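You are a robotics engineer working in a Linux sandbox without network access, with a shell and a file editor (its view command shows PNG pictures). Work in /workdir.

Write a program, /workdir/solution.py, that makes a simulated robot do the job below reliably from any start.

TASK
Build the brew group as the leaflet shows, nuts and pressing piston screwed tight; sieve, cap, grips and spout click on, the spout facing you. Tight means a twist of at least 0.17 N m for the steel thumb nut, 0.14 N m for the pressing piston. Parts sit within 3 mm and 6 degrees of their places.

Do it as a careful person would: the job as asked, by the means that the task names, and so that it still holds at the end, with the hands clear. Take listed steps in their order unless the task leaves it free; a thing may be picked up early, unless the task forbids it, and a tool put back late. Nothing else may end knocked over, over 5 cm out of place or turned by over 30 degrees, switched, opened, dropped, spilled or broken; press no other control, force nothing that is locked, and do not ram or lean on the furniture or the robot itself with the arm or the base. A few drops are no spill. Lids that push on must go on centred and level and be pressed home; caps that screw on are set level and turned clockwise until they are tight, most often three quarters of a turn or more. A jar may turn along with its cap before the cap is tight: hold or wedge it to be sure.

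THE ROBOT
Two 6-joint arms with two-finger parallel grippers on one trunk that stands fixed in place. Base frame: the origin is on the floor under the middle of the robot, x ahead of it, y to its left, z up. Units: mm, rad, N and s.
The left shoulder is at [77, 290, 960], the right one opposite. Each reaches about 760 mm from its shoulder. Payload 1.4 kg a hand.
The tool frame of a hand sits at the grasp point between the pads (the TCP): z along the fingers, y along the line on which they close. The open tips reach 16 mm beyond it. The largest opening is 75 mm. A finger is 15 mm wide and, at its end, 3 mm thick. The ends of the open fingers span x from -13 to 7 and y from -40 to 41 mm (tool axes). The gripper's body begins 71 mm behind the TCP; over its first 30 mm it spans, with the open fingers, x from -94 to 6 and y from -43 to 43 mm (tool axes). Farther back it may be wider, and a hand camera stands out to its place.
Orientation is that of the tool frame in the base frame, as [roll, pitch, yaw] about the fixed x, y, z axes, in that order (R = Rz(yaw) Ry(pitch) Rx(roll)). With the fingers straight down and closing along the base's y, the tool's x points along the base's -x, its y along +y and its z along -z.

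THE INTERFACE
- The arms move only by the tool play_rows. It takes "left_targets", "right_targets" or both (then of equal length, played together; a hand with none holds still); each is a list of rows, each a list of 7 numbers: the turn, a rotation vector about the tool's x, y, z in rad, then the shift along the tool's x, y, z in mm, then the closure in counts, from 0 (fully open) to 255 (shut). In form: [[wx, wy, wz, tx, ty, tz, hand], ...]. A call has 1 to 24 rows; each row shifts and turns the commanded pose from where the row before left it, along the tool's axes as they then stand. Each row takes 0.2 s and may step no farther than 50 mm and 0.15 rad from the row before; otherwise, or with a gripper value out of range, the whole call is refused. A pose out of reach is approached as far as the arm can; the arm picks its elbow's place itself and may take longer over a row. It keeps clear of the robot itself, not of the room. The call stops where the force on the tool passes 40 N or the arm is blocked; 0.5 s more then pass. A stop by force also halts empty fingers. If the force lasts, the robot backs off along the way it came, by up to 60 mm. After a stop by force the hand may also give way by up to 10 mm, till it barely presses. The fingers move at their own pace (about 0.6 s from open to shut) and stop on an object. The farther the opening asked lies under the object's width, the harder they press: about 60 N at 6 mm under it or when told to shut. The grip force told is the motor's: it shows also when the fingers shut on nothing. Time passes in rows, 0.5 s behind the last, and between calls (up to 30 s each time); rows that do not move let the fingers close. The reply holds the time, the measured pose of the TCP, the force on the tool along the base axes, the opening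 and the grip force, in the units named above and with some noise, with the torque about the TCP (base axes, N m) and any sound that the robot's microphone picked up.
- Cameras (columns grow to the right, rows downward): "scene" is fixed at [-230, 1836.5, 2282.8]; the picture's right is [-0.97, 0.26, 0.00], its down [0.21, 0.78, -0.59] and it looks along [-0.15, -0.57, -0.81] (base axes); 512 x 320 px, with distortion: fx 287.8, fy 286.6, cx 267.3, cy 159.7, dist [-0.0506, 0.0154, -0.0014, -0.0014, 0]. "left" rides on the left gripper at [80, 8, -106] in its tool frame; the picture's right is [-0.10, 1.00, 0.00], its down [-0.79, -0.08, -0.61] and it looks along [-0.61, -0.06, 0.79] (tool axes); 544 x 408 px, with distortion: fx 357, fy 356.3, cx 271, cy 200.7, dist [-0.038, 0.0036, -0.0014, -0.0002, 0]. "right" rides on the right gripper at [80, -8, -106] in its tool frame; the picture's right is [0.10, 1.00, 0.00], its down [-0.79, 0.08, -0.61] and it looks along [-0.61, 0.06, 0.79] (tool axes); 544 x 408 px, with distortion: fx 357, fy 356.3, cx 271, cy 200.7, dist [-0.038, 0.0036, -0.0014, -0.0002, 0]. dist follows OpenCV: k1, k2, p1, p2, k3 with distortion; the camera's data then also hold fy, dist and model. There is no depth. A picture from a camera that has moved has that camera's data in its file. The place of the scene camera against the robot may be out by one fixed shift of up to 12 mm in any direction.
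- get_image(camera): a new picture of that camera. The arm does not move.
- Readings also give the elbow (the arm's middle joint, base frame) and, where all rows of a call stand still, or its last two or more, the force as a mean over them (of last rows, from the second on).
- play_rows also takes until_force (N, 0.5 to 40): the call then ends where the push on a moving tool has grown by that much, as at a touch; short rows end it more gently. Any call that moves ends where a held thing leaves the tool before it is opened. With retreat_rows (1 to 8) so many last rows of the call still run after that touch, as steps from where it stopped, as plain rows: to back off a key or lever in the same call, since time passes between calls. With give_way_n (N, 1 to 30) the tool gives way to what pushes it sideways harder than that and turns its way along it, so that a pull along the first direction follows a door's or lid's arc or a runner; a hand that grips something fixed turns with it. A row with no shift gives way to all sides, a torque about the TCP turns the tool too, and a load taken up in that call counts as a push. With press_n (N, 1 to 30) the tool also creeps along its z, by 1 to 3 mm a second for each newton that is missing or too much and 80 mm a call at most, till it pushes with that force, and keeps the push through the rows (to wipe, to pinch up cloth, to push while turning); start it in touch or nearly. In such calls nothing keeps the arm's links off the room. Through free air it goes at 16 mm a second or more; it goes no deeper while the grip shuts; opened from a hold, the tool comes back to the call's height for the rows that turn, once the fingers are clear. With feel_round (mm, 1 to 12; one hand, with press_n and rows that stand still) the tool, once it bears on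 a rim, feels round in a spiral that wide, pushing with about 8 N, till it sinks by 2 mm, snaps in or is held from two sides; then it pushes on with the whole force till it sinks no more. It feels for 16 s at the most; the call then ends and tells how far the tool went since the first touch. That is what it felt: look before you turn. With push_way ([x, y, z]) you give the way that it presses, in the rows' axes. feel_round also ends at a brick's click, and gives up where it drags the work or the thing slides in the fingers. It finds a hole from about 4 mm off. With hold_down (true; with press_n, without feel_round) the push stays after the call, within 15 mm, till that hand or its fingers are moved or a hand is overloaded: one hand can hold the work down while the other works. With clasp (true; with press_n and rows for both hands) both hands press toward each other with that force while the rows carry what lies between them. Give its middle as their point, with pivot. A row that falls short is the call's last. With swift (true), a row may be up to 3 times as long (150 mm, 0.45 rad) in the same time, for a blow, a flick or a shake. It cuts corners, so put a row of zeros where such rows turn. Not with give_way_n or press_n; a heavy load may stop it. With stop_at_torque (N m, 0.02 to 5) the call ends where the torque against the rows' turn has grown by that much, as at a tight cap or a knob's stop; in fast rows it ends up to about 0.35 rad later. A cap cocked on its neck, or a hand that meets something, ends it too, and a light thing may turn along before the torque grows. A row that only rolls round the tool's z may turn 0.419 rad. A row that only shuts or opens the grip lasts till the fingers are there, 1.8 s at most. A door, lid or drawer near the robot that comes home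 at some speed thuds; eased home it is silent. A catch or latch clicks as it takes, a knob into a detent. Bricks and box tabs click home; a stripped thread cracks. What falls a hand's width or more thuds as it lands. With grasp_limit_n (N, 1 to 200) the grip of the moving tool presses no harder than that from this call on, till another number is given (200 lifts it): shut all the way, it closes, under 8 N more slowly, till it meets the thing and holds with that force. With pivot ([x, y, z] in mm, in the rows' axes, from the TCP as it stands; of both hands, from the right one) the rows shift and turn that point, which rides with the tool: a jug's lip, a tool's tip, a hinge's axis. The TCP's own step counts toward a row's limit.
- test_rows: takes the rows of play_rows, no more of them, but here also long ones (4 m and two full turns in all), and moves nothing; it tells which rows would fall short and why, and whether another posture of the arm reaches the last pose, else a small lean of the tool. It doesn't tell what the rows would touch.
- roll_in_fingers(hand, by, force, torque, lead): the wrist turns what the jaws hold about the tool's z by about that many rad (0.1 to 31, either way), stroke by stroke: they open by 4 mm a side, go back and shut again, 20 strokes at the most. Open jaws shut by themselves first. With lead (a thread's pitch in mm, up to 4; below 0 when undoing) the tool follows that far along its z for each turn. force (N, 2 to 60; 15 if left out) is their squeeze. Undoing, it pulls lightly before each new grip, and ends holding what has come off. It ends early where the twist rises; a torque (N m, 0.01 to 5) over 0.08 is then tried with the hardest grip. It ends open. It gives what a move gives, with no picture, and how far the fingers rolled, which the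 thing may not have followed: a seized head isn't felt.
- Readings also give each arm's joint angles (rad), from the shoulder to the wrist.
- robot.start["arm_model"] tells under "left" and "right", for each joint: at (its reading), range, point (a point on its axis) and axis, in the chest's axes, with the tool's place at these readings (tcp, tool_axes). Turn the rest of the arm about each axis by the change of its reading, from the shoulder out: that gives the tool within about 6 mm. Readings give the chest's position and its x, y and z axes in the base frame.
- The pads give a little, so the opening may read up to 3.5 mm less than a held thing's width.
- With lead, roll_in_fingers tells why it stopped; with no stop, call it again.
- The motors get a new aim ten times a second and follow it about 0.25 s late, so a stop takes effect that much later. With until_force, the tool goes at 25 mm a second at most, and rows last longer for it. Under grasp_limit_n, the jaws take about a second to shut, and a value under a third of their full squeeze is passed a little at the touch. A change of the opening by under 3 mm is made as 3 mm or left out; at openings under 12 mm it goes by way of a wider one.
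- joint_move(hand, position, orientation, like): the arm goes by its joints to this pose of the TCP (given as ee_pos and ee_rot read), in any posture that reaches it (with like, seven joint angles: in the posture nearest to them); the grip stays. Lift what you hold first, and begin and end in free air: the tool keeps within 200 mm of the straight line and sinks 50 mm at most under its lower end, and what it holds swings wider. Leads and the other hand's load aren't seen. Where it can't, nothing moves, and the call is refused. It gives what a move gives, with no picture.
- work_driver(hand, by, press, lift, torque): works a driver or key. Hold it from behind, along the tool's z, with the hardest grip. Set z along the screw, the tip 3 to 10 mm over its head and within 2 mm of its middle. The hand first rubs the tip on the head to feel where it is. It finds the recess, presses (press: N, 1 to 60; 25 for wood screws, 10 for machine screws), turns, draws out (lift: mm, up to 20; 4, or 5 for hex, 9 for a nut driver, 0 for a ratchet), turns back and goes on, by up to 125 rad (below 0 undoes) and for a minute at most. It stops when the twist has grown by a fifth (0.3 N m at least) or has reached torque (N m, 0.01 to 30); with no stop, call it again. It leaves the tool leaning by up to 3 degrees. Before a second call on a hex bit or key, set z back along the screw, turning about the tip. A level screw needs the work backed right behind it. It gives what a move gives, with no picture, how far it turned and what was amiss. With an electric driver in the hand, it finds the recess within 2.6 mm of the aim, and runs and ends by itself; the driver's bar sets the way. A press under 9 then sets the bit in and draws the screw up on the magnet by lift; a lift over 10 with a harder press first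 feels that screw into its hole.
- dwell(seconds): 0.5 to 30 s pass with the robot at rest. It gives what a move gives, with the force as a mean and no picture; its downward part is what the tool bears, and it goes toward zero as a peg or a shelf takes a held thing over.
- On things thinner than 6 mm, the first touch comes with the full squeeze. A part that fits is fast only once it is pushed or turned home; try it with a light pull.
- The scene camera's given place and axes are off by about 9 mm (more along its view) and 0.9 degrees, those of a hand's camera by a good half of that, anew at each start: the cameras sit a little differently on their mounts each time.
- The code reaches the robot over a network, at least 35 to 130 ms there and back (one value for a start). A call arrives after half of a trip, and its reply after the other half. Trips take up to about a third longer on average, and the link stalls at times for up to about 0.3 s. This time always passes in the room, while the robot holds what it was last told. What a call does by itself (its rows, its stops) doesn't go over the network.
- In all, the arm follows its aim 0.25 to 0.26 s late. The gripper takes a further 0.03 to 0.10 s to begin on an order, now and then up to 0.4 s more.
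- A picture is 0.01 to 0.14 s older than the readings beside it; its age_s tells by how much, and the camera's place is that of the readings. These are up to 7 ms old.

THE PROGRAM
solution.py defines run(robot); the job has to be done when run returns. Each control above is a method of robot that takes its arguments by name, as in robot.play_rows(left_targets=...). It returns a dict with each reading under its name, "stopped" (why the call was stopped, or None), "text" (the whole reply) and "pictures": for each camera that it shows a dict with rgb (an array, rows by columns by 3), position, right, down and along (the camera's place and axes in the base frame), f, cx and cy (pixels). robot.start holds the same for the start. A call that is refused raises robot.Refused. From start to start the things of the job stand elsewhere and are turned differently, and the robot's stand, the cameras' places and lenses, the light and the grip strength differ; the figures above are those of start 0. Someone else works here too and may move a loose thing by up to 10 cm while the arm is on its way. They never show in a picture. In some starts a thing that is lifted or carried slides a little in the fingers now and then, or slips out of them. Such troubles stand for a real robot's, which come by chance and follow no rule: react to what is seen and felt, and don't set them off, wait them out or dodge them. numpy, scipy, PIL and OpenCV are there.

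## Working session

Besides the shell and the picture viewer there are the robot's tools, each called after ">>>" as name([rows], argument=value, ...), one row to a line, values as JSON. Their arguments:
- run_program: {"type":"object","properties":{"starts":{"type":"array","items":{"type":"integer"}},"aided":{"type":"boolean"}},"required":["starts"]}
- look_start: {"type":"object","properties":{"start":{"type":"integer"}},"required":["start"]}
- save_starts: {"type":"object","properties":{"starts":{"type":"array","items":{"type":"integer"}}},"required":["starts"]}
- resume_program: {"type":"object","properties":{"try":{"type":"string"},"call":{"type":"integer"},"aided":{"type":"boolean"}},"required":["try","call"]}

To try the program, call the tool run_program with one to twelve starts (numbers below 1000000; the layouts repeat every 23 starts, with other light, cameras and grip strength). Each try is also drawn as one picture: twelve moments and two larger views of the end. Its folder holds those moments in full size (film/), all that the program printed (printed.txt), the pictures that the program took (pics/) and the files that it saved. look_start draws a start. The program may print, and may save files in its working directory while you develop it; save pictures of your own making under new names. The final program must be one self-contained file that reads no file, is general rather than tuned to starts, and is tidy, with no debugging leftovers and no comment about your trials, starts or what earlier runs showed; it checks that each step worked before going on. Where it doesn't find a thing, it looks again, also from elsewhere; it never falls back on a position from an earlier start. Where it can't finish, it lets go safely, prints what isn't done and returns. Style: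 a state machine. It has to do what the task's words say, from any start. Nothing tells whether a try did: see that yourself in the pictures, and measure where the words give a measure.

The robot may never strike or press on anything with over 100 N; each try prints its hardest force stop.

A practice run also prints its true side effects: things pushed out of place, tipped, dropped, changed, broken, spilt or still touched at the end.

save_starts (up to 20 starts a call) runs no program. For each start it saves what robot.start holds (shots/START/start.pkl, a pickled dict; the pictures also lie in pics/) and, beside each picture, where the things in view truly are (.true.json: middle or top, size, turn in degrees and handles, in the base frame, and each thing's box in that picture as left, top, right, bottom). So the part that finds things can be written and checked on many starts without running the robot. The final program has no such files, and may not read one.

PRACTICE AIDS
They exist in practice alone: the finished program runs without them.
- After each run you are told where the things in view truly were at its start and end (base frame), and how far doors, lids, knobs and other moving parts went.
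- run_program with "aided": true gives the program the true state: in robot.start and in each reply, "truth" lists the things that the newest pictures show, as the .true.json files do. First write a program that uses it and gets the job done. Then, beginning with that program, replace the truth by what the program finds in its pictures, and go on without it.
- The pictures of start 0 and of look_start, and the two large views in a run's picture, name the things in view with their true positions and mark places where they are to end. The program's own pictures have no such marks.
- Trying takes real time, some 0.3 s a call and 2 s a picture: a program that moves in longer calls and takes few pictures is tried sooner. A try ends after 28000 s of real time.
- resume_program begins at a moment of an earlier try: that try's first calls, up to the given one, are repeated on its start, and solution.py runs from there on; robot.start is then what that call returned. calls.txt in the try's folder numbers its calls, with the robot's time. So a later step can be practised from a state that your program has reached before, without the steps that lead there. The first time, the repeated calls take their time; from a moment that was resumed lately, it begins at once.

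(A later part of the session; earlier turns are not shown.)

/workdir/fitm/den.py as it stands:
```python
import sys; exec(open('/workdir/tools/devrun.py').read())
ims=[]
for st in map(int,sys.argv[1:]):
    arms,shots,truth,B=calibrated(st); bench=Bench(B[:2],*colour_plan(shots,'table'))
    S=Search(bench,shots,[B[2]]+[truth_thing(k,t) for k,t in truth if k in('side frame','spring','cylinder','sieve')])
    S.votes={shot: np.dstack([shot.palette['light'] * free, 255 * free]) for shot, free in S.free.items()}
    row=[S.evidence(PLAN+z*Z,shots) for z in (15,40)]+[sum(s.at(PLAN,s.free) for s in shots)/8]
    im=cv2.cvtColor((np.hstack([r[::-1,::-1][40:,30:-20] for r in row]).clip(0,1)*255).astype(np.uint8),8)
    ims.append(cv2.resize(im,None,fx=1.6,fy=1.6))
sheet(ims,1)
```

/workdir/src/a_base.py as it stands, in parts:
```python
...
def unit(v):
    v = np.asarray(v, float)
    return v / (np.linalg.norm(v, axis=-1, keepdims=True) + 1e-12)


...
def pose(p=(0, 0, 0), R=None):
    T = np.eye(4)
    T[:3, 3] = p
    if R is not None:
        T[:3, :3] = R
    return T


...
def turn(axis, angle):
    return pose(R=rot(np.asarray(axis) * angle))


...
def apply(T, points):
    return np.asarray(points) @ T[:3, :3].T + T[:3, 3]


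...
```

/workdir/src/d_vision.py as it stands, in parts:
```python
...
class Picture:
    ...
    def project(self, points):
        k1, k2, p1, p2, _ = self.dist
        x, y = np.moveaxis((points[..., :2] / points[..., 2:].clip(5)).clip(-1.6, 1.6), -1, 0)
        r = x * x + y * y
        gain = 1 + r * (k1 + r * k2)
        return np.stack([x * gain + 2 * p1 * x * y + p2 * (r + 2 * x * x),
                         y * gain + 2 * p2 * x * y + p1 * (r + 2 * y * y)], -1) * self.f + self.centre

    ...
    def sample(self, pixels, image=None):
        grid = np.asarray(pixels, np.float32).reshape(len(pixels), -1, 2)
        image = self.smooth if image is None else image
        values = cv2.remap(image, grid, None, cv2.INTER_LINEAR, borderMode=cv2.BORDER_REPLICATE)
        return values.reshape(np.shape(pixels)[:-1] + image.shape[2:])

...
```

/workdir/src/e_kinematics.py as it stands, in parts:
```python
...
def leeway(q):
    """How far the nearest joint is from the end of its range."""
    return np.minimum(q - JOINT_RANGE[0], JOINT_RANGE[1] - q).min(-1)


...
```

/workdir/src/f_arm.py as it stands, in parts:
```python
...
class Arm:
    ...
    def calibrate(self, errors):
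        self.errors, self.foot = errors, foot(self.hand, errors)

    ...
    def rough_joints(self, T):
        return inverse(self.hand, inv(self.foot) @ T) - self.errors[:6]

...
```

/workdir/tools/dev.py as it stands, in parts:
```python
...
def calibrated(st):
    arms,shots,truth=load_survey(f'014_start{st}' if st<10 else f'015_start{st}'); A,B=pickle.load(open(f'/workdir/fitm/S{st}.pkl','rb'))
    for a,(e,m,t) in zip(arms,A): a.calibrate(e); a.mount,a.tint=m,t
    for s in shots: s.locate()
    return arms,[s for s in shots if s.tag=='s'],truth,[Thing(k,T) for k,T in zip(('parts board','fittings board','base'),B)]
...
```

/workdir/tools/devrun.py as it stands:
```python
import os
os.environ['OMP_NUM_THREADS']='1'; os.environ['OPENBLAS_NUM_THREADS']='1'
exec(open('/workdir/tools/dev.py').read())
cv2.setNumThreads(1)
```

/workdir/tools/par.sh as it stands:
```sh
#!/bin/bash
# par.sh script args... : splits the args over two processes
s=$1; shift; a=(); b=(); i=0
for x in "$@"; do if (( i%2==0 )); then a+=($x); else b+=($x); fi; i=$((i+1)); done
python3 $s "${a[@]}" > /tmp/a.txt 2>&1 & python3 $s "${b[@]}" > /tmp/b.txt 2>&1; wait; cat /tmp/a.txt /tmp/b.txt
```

```bash
cd /workdir && V=2 tools/par.sh fitm/det1.py 6 3 | grep -E "nut|ejector|pin" | cut -c1-170 | head -40; python3 fitm/den.py 6 3 9
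```

```text
  14.0       ejector piston [732.0, 312.0, 740.0] 4 [(0.08, 65), (0.08, 65), (0.04, 90), (0.05, 90), (0.09, 113), (0.06, 113)]
  14.5       ejector piston [836.0, 328.0, 740.0] 4 [(0.11, 0), (0.07, 65), (0.06, 65), (0.04, 90), (0.05, 90), (0.05, 113)]
  15.0       ejector piston [896.0, 256.0, 740.0] 4 [(0.07, 0), (0.04, 65), (0.03, 65), (0.03, 113), (0.04, 90), (0.01, 90)]
  15.5       ejector piston [736.0, 180.0, 740.0] 4 [(0.11, 65), (0.04, 90), (0.07, 65), (0.02, 113), (0.07, 113), (0.04, 90)]
  16.0       ejector piston [732.0, 260.0, 740.0] 4 [(0.07, 65), (0.08, 65), (0.05, 90), (0.07, 90), (0.06, 0), (0.04, 113)]
  16.5       ejector piston [800.0, 332.0, 740.0] 4 [(0.09, 0), (0.04, 65), (0.06, 65), (0.04, 90), (0.04, 90), (0.02, 113)]
  16.9       ejector piston [892.0, 292.0, 740.0] 4 [(0.09, 0), (0.03, 65), (0.04, 65), (0.02, 90), (0.03, 113), (0.02, 90)]
  17.9       locking pin [536.0, 560.0, 748.0] 3 [(0.27, 81), (0.41, 83), (0.48, 89), (0.38, 90)]
  18.0       locking pin [528.0, 512.0, 748.0] 3 [(0.06, 0)]
  18.1       locking pin [496.0, 540.0, 748.0] 3 [(0.13, 90), (0.05, 90)]
  18.9       thumb nut [736.0, 324.0, 740.0] 4 [(0.16, 0), (0.21, 46), (0.16, 46), (0.16, 90), (0.16, 90), (0.14, 180)]
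  19.3       thumb nut [736.0, 260.0, 740.0] 4 [(0.18, 0), (0.24, 46), (0.25, 46), (0.12, 90), (0.12, 90), (0.06, 180)]
  19.7       thumb nut [736.0, 300.0, 740.0] 4 [(0.19, 0), (0.14, 46), (0.13, 46), (0.09, 90), (0.12, 90), (0.07, 180)]
  20.2       thumb nut [752.0, 188.0, 740.0] 4 [(0.07, 0), (0.08, 46), (0.1, 46), (0.05, 90), (0.03, 90), (-0.03, 180)]
  20.6       thumb nut [736.0, 236.0, 740.0] 4 [(0.18, 0), (0.24, 46), (0.24, 46), (0.11, 90), (0.11, 90), (0.06, 180)]
  21.0       thumb nut [852.0, 332.0, 740.0] 4 [(0.07, 0), (0.03, 46), (0.04, 46), (0.06, 90), (0.05, 90), (-0.02, 180)]
  21.4       thumb nut [760.0, 332.0, 740.0] 4 [(0.15, 0), (0.08, 46), (0.09, 46), (0.04, 90), (0.04, 90), (0.03, 180)]
  21.8       thumb nut [736.0, 324.0, 740.0] 4 [(0.16, 0), (0.21, 46), (0.16, 46), (0.16, 90), (0.16, 90), (0.14, 180)]
  22.2       thumb nut [736.0, 260.0, 740.0] 4 [(0.18, 0), (0.24, 46), (0.25, 46), (0.12, 90), (0.12, 90), (0.06, 180)]
  22.7       thumb nut [736.0, 300.0, 740.0] 4 [(0.19, 0), (0.14, 46), (0.13, 46), (0.09, 90), (0.12, 90), (0.07, 180)]
  23.1       thumb nut [752.0, 188.0, 740.0] 4 [(0.07, 0), (0.08, 46), (0.1, 46), (0.05, 90), (0.03, 90), (-0.03, 180)]
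  23.5       thumb nut [736.0, 236.0, 740.0] 4 [(0.18, 0), (0.24, 46), (0.24, 46), (0.11, 90), (0.11, 90), (0.06, 180)]
  23.9       thumb nut [852.0, 332.0, 740.0] 4 [(0.07, 0), (0.03, 46), (0.04, 46), (0.06, 90), (0.05, 90), (-0.02, 180)]
  24.3       thumb nut [760.0, 332.0, 740.0] 4 [(0.15, 0), (0.08, 46), (0.09, 46), (0.04, 90), (0.04, 90), (0.03, 180)]
   ejector piston 0.11 d=[371, -176, -16] tilt 65/0 dyaw 0
   locking pin 0.48 d=[1, 6, -6] tilt 89/0 dyaw 0
   thumb nut 0.25 d=[247, 287, -4] tilt 46/0 dyaw 0
   thumb nut 0.25 d=[247, 287, -4] tilt 46/0 dyaw 0
  11.3       ejector piston [336.0, 340.0, 740.0] 4 [(0.67, 1), (0.67, 1), (0.33, 42), (0.34, 45), (0.24, 98), (0.31, 114)]
  12.6       locking pin [532.0, 492.0, 748.0] 3 [(0.65, 92), (0.29, 90), (0.61, 95), (0.22, 90), (-0.09, 180)]
  13.3       thumb nut [896.0, 524.0, 740.0] 3 [(0.06, 0), (0.04, 46), (0.05, 46), (0.02, 90), (0.03, 90), (-0.03, 180)]
  13.6       thumb nut [832.0, 484.0, 740.0] 4 [(0.0, 46), (-0.01, 90), (-0.02, 90), (0.0, 46), (0.01, 0)]
  13.9       thumb nut [896.0, 492.0, 740.0] 4 [(0.05, 46), (0.08, 46), (0.07, 0), (0.01, 90), (0.0, 90)]
  14.1       thumb nut [872.0, 516.0, 740.0] 3 [(0.06, 0), (0.03, 46), (0.05, 46), (0.01, 90), (0.01, 90), (-0.03, 180)]
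  14.3       thumb nut [872.0, 492.0, 740.0] 3 [(0.05, 46), (0.05, 46), (0.0, 90), (0.0, 90), (0.07, 0)]
  14.6       thumb nut [476.0, -68.0, 748.0] 4 [(0.35, 46), (0.36, 46), (0.31, 90), (0.54, 0), (0.31, 90)]
  14.9       thumb nut [772.0, 456.0, 740.0] 4 [(0.02, 46), (0.09, 90), (0.01, 46), (0.06, 90), (0.04, 0)]
  15.3       thumb nut [896.0, 524.0, 740.0] 3 [(0.06, 0), (0.04, 46), (0.05, 46), (0.02, 90), (0.03, 90), (-0.03, 180)]
  15.6       thumb nut [832.0, 484.0, 740.0] 4 [(0.0, 46), (-0.01, 90), (-0.02, 90), (0.0, 46), (0.01, 0)]
  15.9       thumb nut [896.0, 492.0, 740.0] 4 [(0.05, 46), (0.08, 46), (0.07, 0), (0.01, 90), (0.0, 90)]
```

View /workdir/pics/a.png

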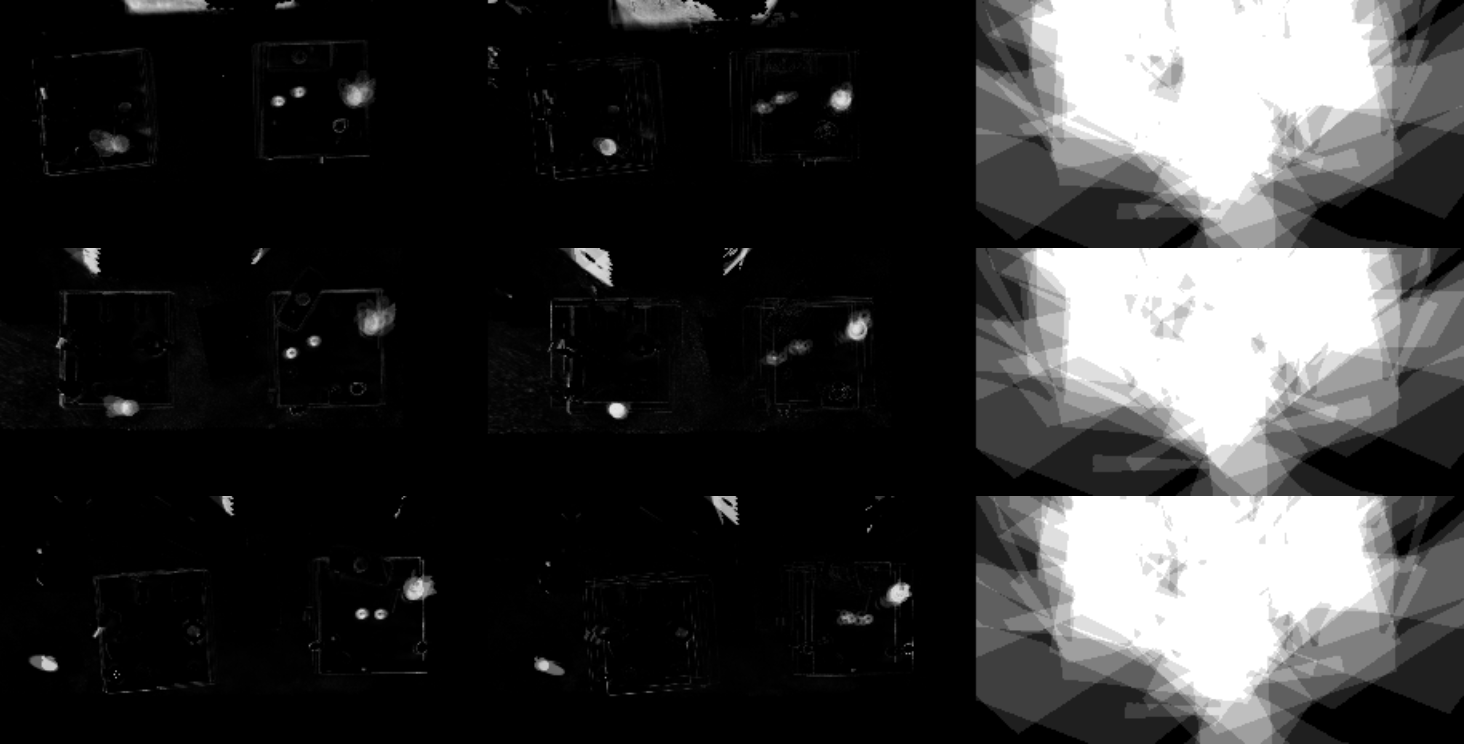

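```bash
cd /workdir && cat > fitm/surv.py <<'E'
import sys; exec(open('/workdir/tools/devrun.py').read())
arms,shots,truth,B=calibrated(0)
def hand_pose(p,heading,pitch,lean=0): return pose(p)@turn(Z,heading)@turn(X,lean)@turn(Y,np.pi-pitch)
G=np.stack(np.meshgrid(np.arange(230,770,20.),np.arange(-500,640,20.),[752.],indexing='ij'),-1)[:,:,0]
r=np.min([np.linalg.norm(G[...,:2]-SHOULDERS[h][:2],axis=2) for h in HANDS],0); W=(r<700)*np.where((G[...,0]<690)&(G[...,0]>260)&(G[...,1]<570)&(G[...,1]>-450),1,.5)
rng=np.random.default_rng(0); C=[]
for a in arms:
    sh=[s for s in shots if s.arm is a][0]; a.calibrate(ERROR_MEAN)
    while sum(c[0]==a.hand for c in C)<2500:
        v=(rng.integers(26,60)*10,rng.integers(-44,56)*10,rng.choice([940,970,1000]),rng.integers(-9,10)*10,rng.integers(-7,4)*5,rng.integers(-3,4)*5)
        T=hand_pose(v[:3],*np.array(v[3:])*DEG); q=a.rough_joints(T)
        if leeway(q)<.13 or apply(T,[108,0,-120])[0]<185 or SIDE[a.hand]*(v[1]-50)<-60 or abs(q[5])>1.5: continue
        C_=T@a.mount; px=sh.picture.project(apply(inv(C_),G)); vis=sh.picture.sample(px,cv2.erode(sh.free,np.ones((21,21)),borderValue=0))
        C.append((a.hand,tuple(map(int,v)),vis*np.minimum(1,(300/np.linalg.norm(G-C_[:3,3],axis=2))**2),q))
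Q=np.array([c[2] for c in C]); N=18; ch=[]
def gain(base): return (W*(1-np.exp(-.7*(base+Q)))).sum((1,2))
for k in range(N): ch.append(np.where([c[0]==HANDS[k%2] for c in C],gain(Q[ch].sum(0)),0).argmax())
for it in range(3):
    for k in range(N): ch[k]=np.where([c[0]==HANDS[k%2] for c in C],gain(Q[ch[:k]+ch[k+1:]].sum(0)),0).argmax()
for k in sorted(ch,key=lambda k:(C[k][0],C[k][3][0])): print(C[k][:2],C[k][3])
n=(Q[ch]>0).sum(0); print('\n'.join(''.join('%x'%min(15,v) if w else '.' for v,w in zip(r[::-1],ww[::-1])) for r,ww in zip(n[::-2],W[::-2])))
E
python3 fitm/surv.py
```

```text
('left', (450, 280, 940, -30, 15, -15)) [ 0.05  0.53  1.31  1.21 -0.36 -0.52]
('left', (500, 340, 940, -20, 15, -15)) [ 0.18  0.77  0.92  1.35 -0.35 -0.47]
('left', (360, 330, 940, -40, 15, -15)) [ 0.19  0.26  1.69  1.22 -0.36 -0.86]
('left', (390, 400, 940, -60, 10, 0)) [ 0.25  0.28  1.64  1.17 -0.16 -1.3 ]
('left', (490, 450, 940, -30, 10, 0)) [ 0.31  0.79  0.87  1.37 -0.12 -0.83]
('left', (300, 520, 940, -40, -5, -5)) [ 0.58  0.34  1.6   1.31  0.07 -1.28]
('left', (340, 510, 940, -50, 10, 10)) [ 0.59  0.14  1.82  0.98 -0.14 -1.46]
('left', (310, 480, 940, -20, 10, -15)) [ 0.66  0.35  1.57  1.34 -0.28 -1.  ]
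('left', (310, 480, 940, -20, 10, -15)) [ 0.66  0.35  1.57  1.34 -0.28 -1.  ]
('right', (360, -430, 940, 30, 10, 15)) [-0.45  0.42  1.47  1.36  0.28  0.96]
('right', (320, -420, 940, 40, 10, 5)) [-0.41  0.14  1.82  1.18  0.19  1.1 ]
('right', (430, -290, 970, -90, -35, 5)) [-0.32  0.48  1.49  1.31  0.6  -1.18]
('right', (390, -370, 940, 50, 15, 10)) [-0.25  0.37  1.53  1.28  0.31  1.1 ]
('right', (340, -290, 940, 10, 15, 10)) [-0.07  0.    1.98  0.94  0.23  0.19]
('right', (400, -390, 940, 80, -20, -10)) [ 0.03  0.24  1.83  0.98 -0.38  1.35]
('right', (460, -200, 940, 20, 10, 15)) [0.15 0.61 1.18 1.22 0.29 0.16]
('right', (440, -60, 940, 70, 15, -5)) [0.59 0.59 1.19 1.09 0.1  0.63]
('right', (390, -70, 940, 90, -20, -15)) [ 0.84  0.72  1.11  1.4  -0.41  0.67]
...........76568988797...................88789999999.....
....6777886776777789777765446.....676779999aaaabb98888665
276677777867578778a67778777655576777789caa9999aaaa8888866
3677898778765767799999aa6666688888789899b98888a9999877884
366777779aa86767788899877899899a998877876777789aaa9986664
356677788986788878877778889abaaaa987887758778999977776655
377766678874566898878888888999999999898766678757777777654
346666777776766666999a99a98889999988899999864445677665444
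33566666656676668877899999bbbbaaccccbaa877775444654555443
23556666555766799a999999abbccdddcbcb99aa77775566545554431
2244455547667777899999aaaaaabbbddaa999aa99987676666544332
233333466666677778899999999aa9999998889877777766655544442
222333344444667777777888897876666666678887776555553333331
222223333444433446666654555544444555556666544444333333322
```

```bash
cd /workdir && python3 - <<'E'
s=open('fitm/surv.py').read()
s=s.replace("np.arange(230,770,20.),np.arange(-500,640,20.)","np.arange(230,770,35.),np.arange(-500,640,35.)")
s=s.replace("**2),q))","**2),q,unit(G-C_[:3,3])))")
s=s.replace("N=18; ch=[]","N=18; ch=[]; D=np.array([c[4] for c in C]); Q=np.concatenate([Q[...,None],Q[...,None]*D],-1)")
s=s.replace("def gain(base): return (W*(1-np.exp(-.7*(base+Q)))).sum((1,2))","def gain(base):\n    S=base+Q; v=S[...,0]-(S[...,1:]**2).sum(-1)/(S[...,0]+1e-6)\n    return (W*(2-np.exp(-.8*S[...,0])-np.exp(-2.5*v))).sum((1,2))")
s=s.replace("n=(Q[ch]>0)","n=(Q[ch][...,0]>0)").replace("n[::-2],W[::-2]","n[::-1],W[::-1]")
open('fitm/surv.py','w').write(s)
E
python3 fitm/surv.py
```

```text
('left', (400, 20, 940, -70, 15, 0)) [-0.68  0.61  1.17  1.14 -0.14 -0.52]
('left', (500, 120, 940, -30, 15, -15)) [-0.3   0.86  0.77  1.31 -0.31 -0.16]
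('left', (310, 310, 940, -40, 15, -15)) [ 0.16  0.06  1.93  1.18 -0.36 -0.82]
('left', (470, 370, 940, 90, 10, 0)) [0.2  0.58 1.22 1.31 0.17 1.37]
('left', (500, 410, 1000, -40, 15, 10)) [ 0.2   0.57  1.01  1.26 -0.1  -0.91]
('left', (440, 380, 940, -50, 15, -10)) [ 0.24  0.58  1.22  1.38 -0.31 -1.1 ]
('left', (410, 550, 940, -50, 15, 5)) [ 0.62  0.53  1.28  1.21 -0.24 -1.49]
('left', (310, 480, 940, -20, 10, -15)) [ 0.66  0.35  1.57  1.34 -0.28 -1.  ]
('left', (270, 540, 970, -40, 5, -5)) [ 0.76  0.26  1.55  1.4  -0.08 -1.46]
('right', (300, -440, 940, 50, 5, 10)) [-0.45  0.21  1.76  1.33  0.12  1.32]
('right', (360, -430, 940, 30, 10, 15)) [-0.45  0.42  1.47  1.36  0.28  0.96]
('right', (420, -390, 970, 20, 15, 15)) [-0.34  0.48  1.27  1.35  0.36  0.64]
('right', (420, -280, 940, 50, 15, 10)) [0.   0.42 1.46 1.22 0.31 0.84]
('right', (310, -260, 940, 30, 15, 15)) [ 0.   -0.02  2.    1.05  0.35  0.47]
('right', (520, -280, 970, 40, 15, 0)) [0.04 0.75 0.82 1.37 0.16 0.64]
('right', (490, -370, 940, 90, -30, 0)) [ 0.12  0.69  1.24  1.29 -0.52  1.43]
('right', (450, -120, 940, 90, 5, 0)) [0.49 0.69 1.04 1.37 0.09 1.08]
('right', (360, 50, 940, 40, 15, 15)) [ 0.76  0.66  1.11  1.08  0.25 -0.14]
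.......55446............77677....
...9a87865557655....4468787877554
.67aaa876765887764444578999997665
577789b8678787876866567889a987665
577778986677998678776888899977663
477778768776988888877888789868777
456678766777788889997789a88a99989
4777777676978988abbab99889a999998
4567887778789baaabb99aab9a9889877
456777778888987899acccaa988967777
67788868689888788aabdda9966787777
566888777789999989bbaa98777877765
556677877899999899999877666776653
455557767778887888899998777655544
445555545557878777798866554444433
222433333344445555566345444443211
```

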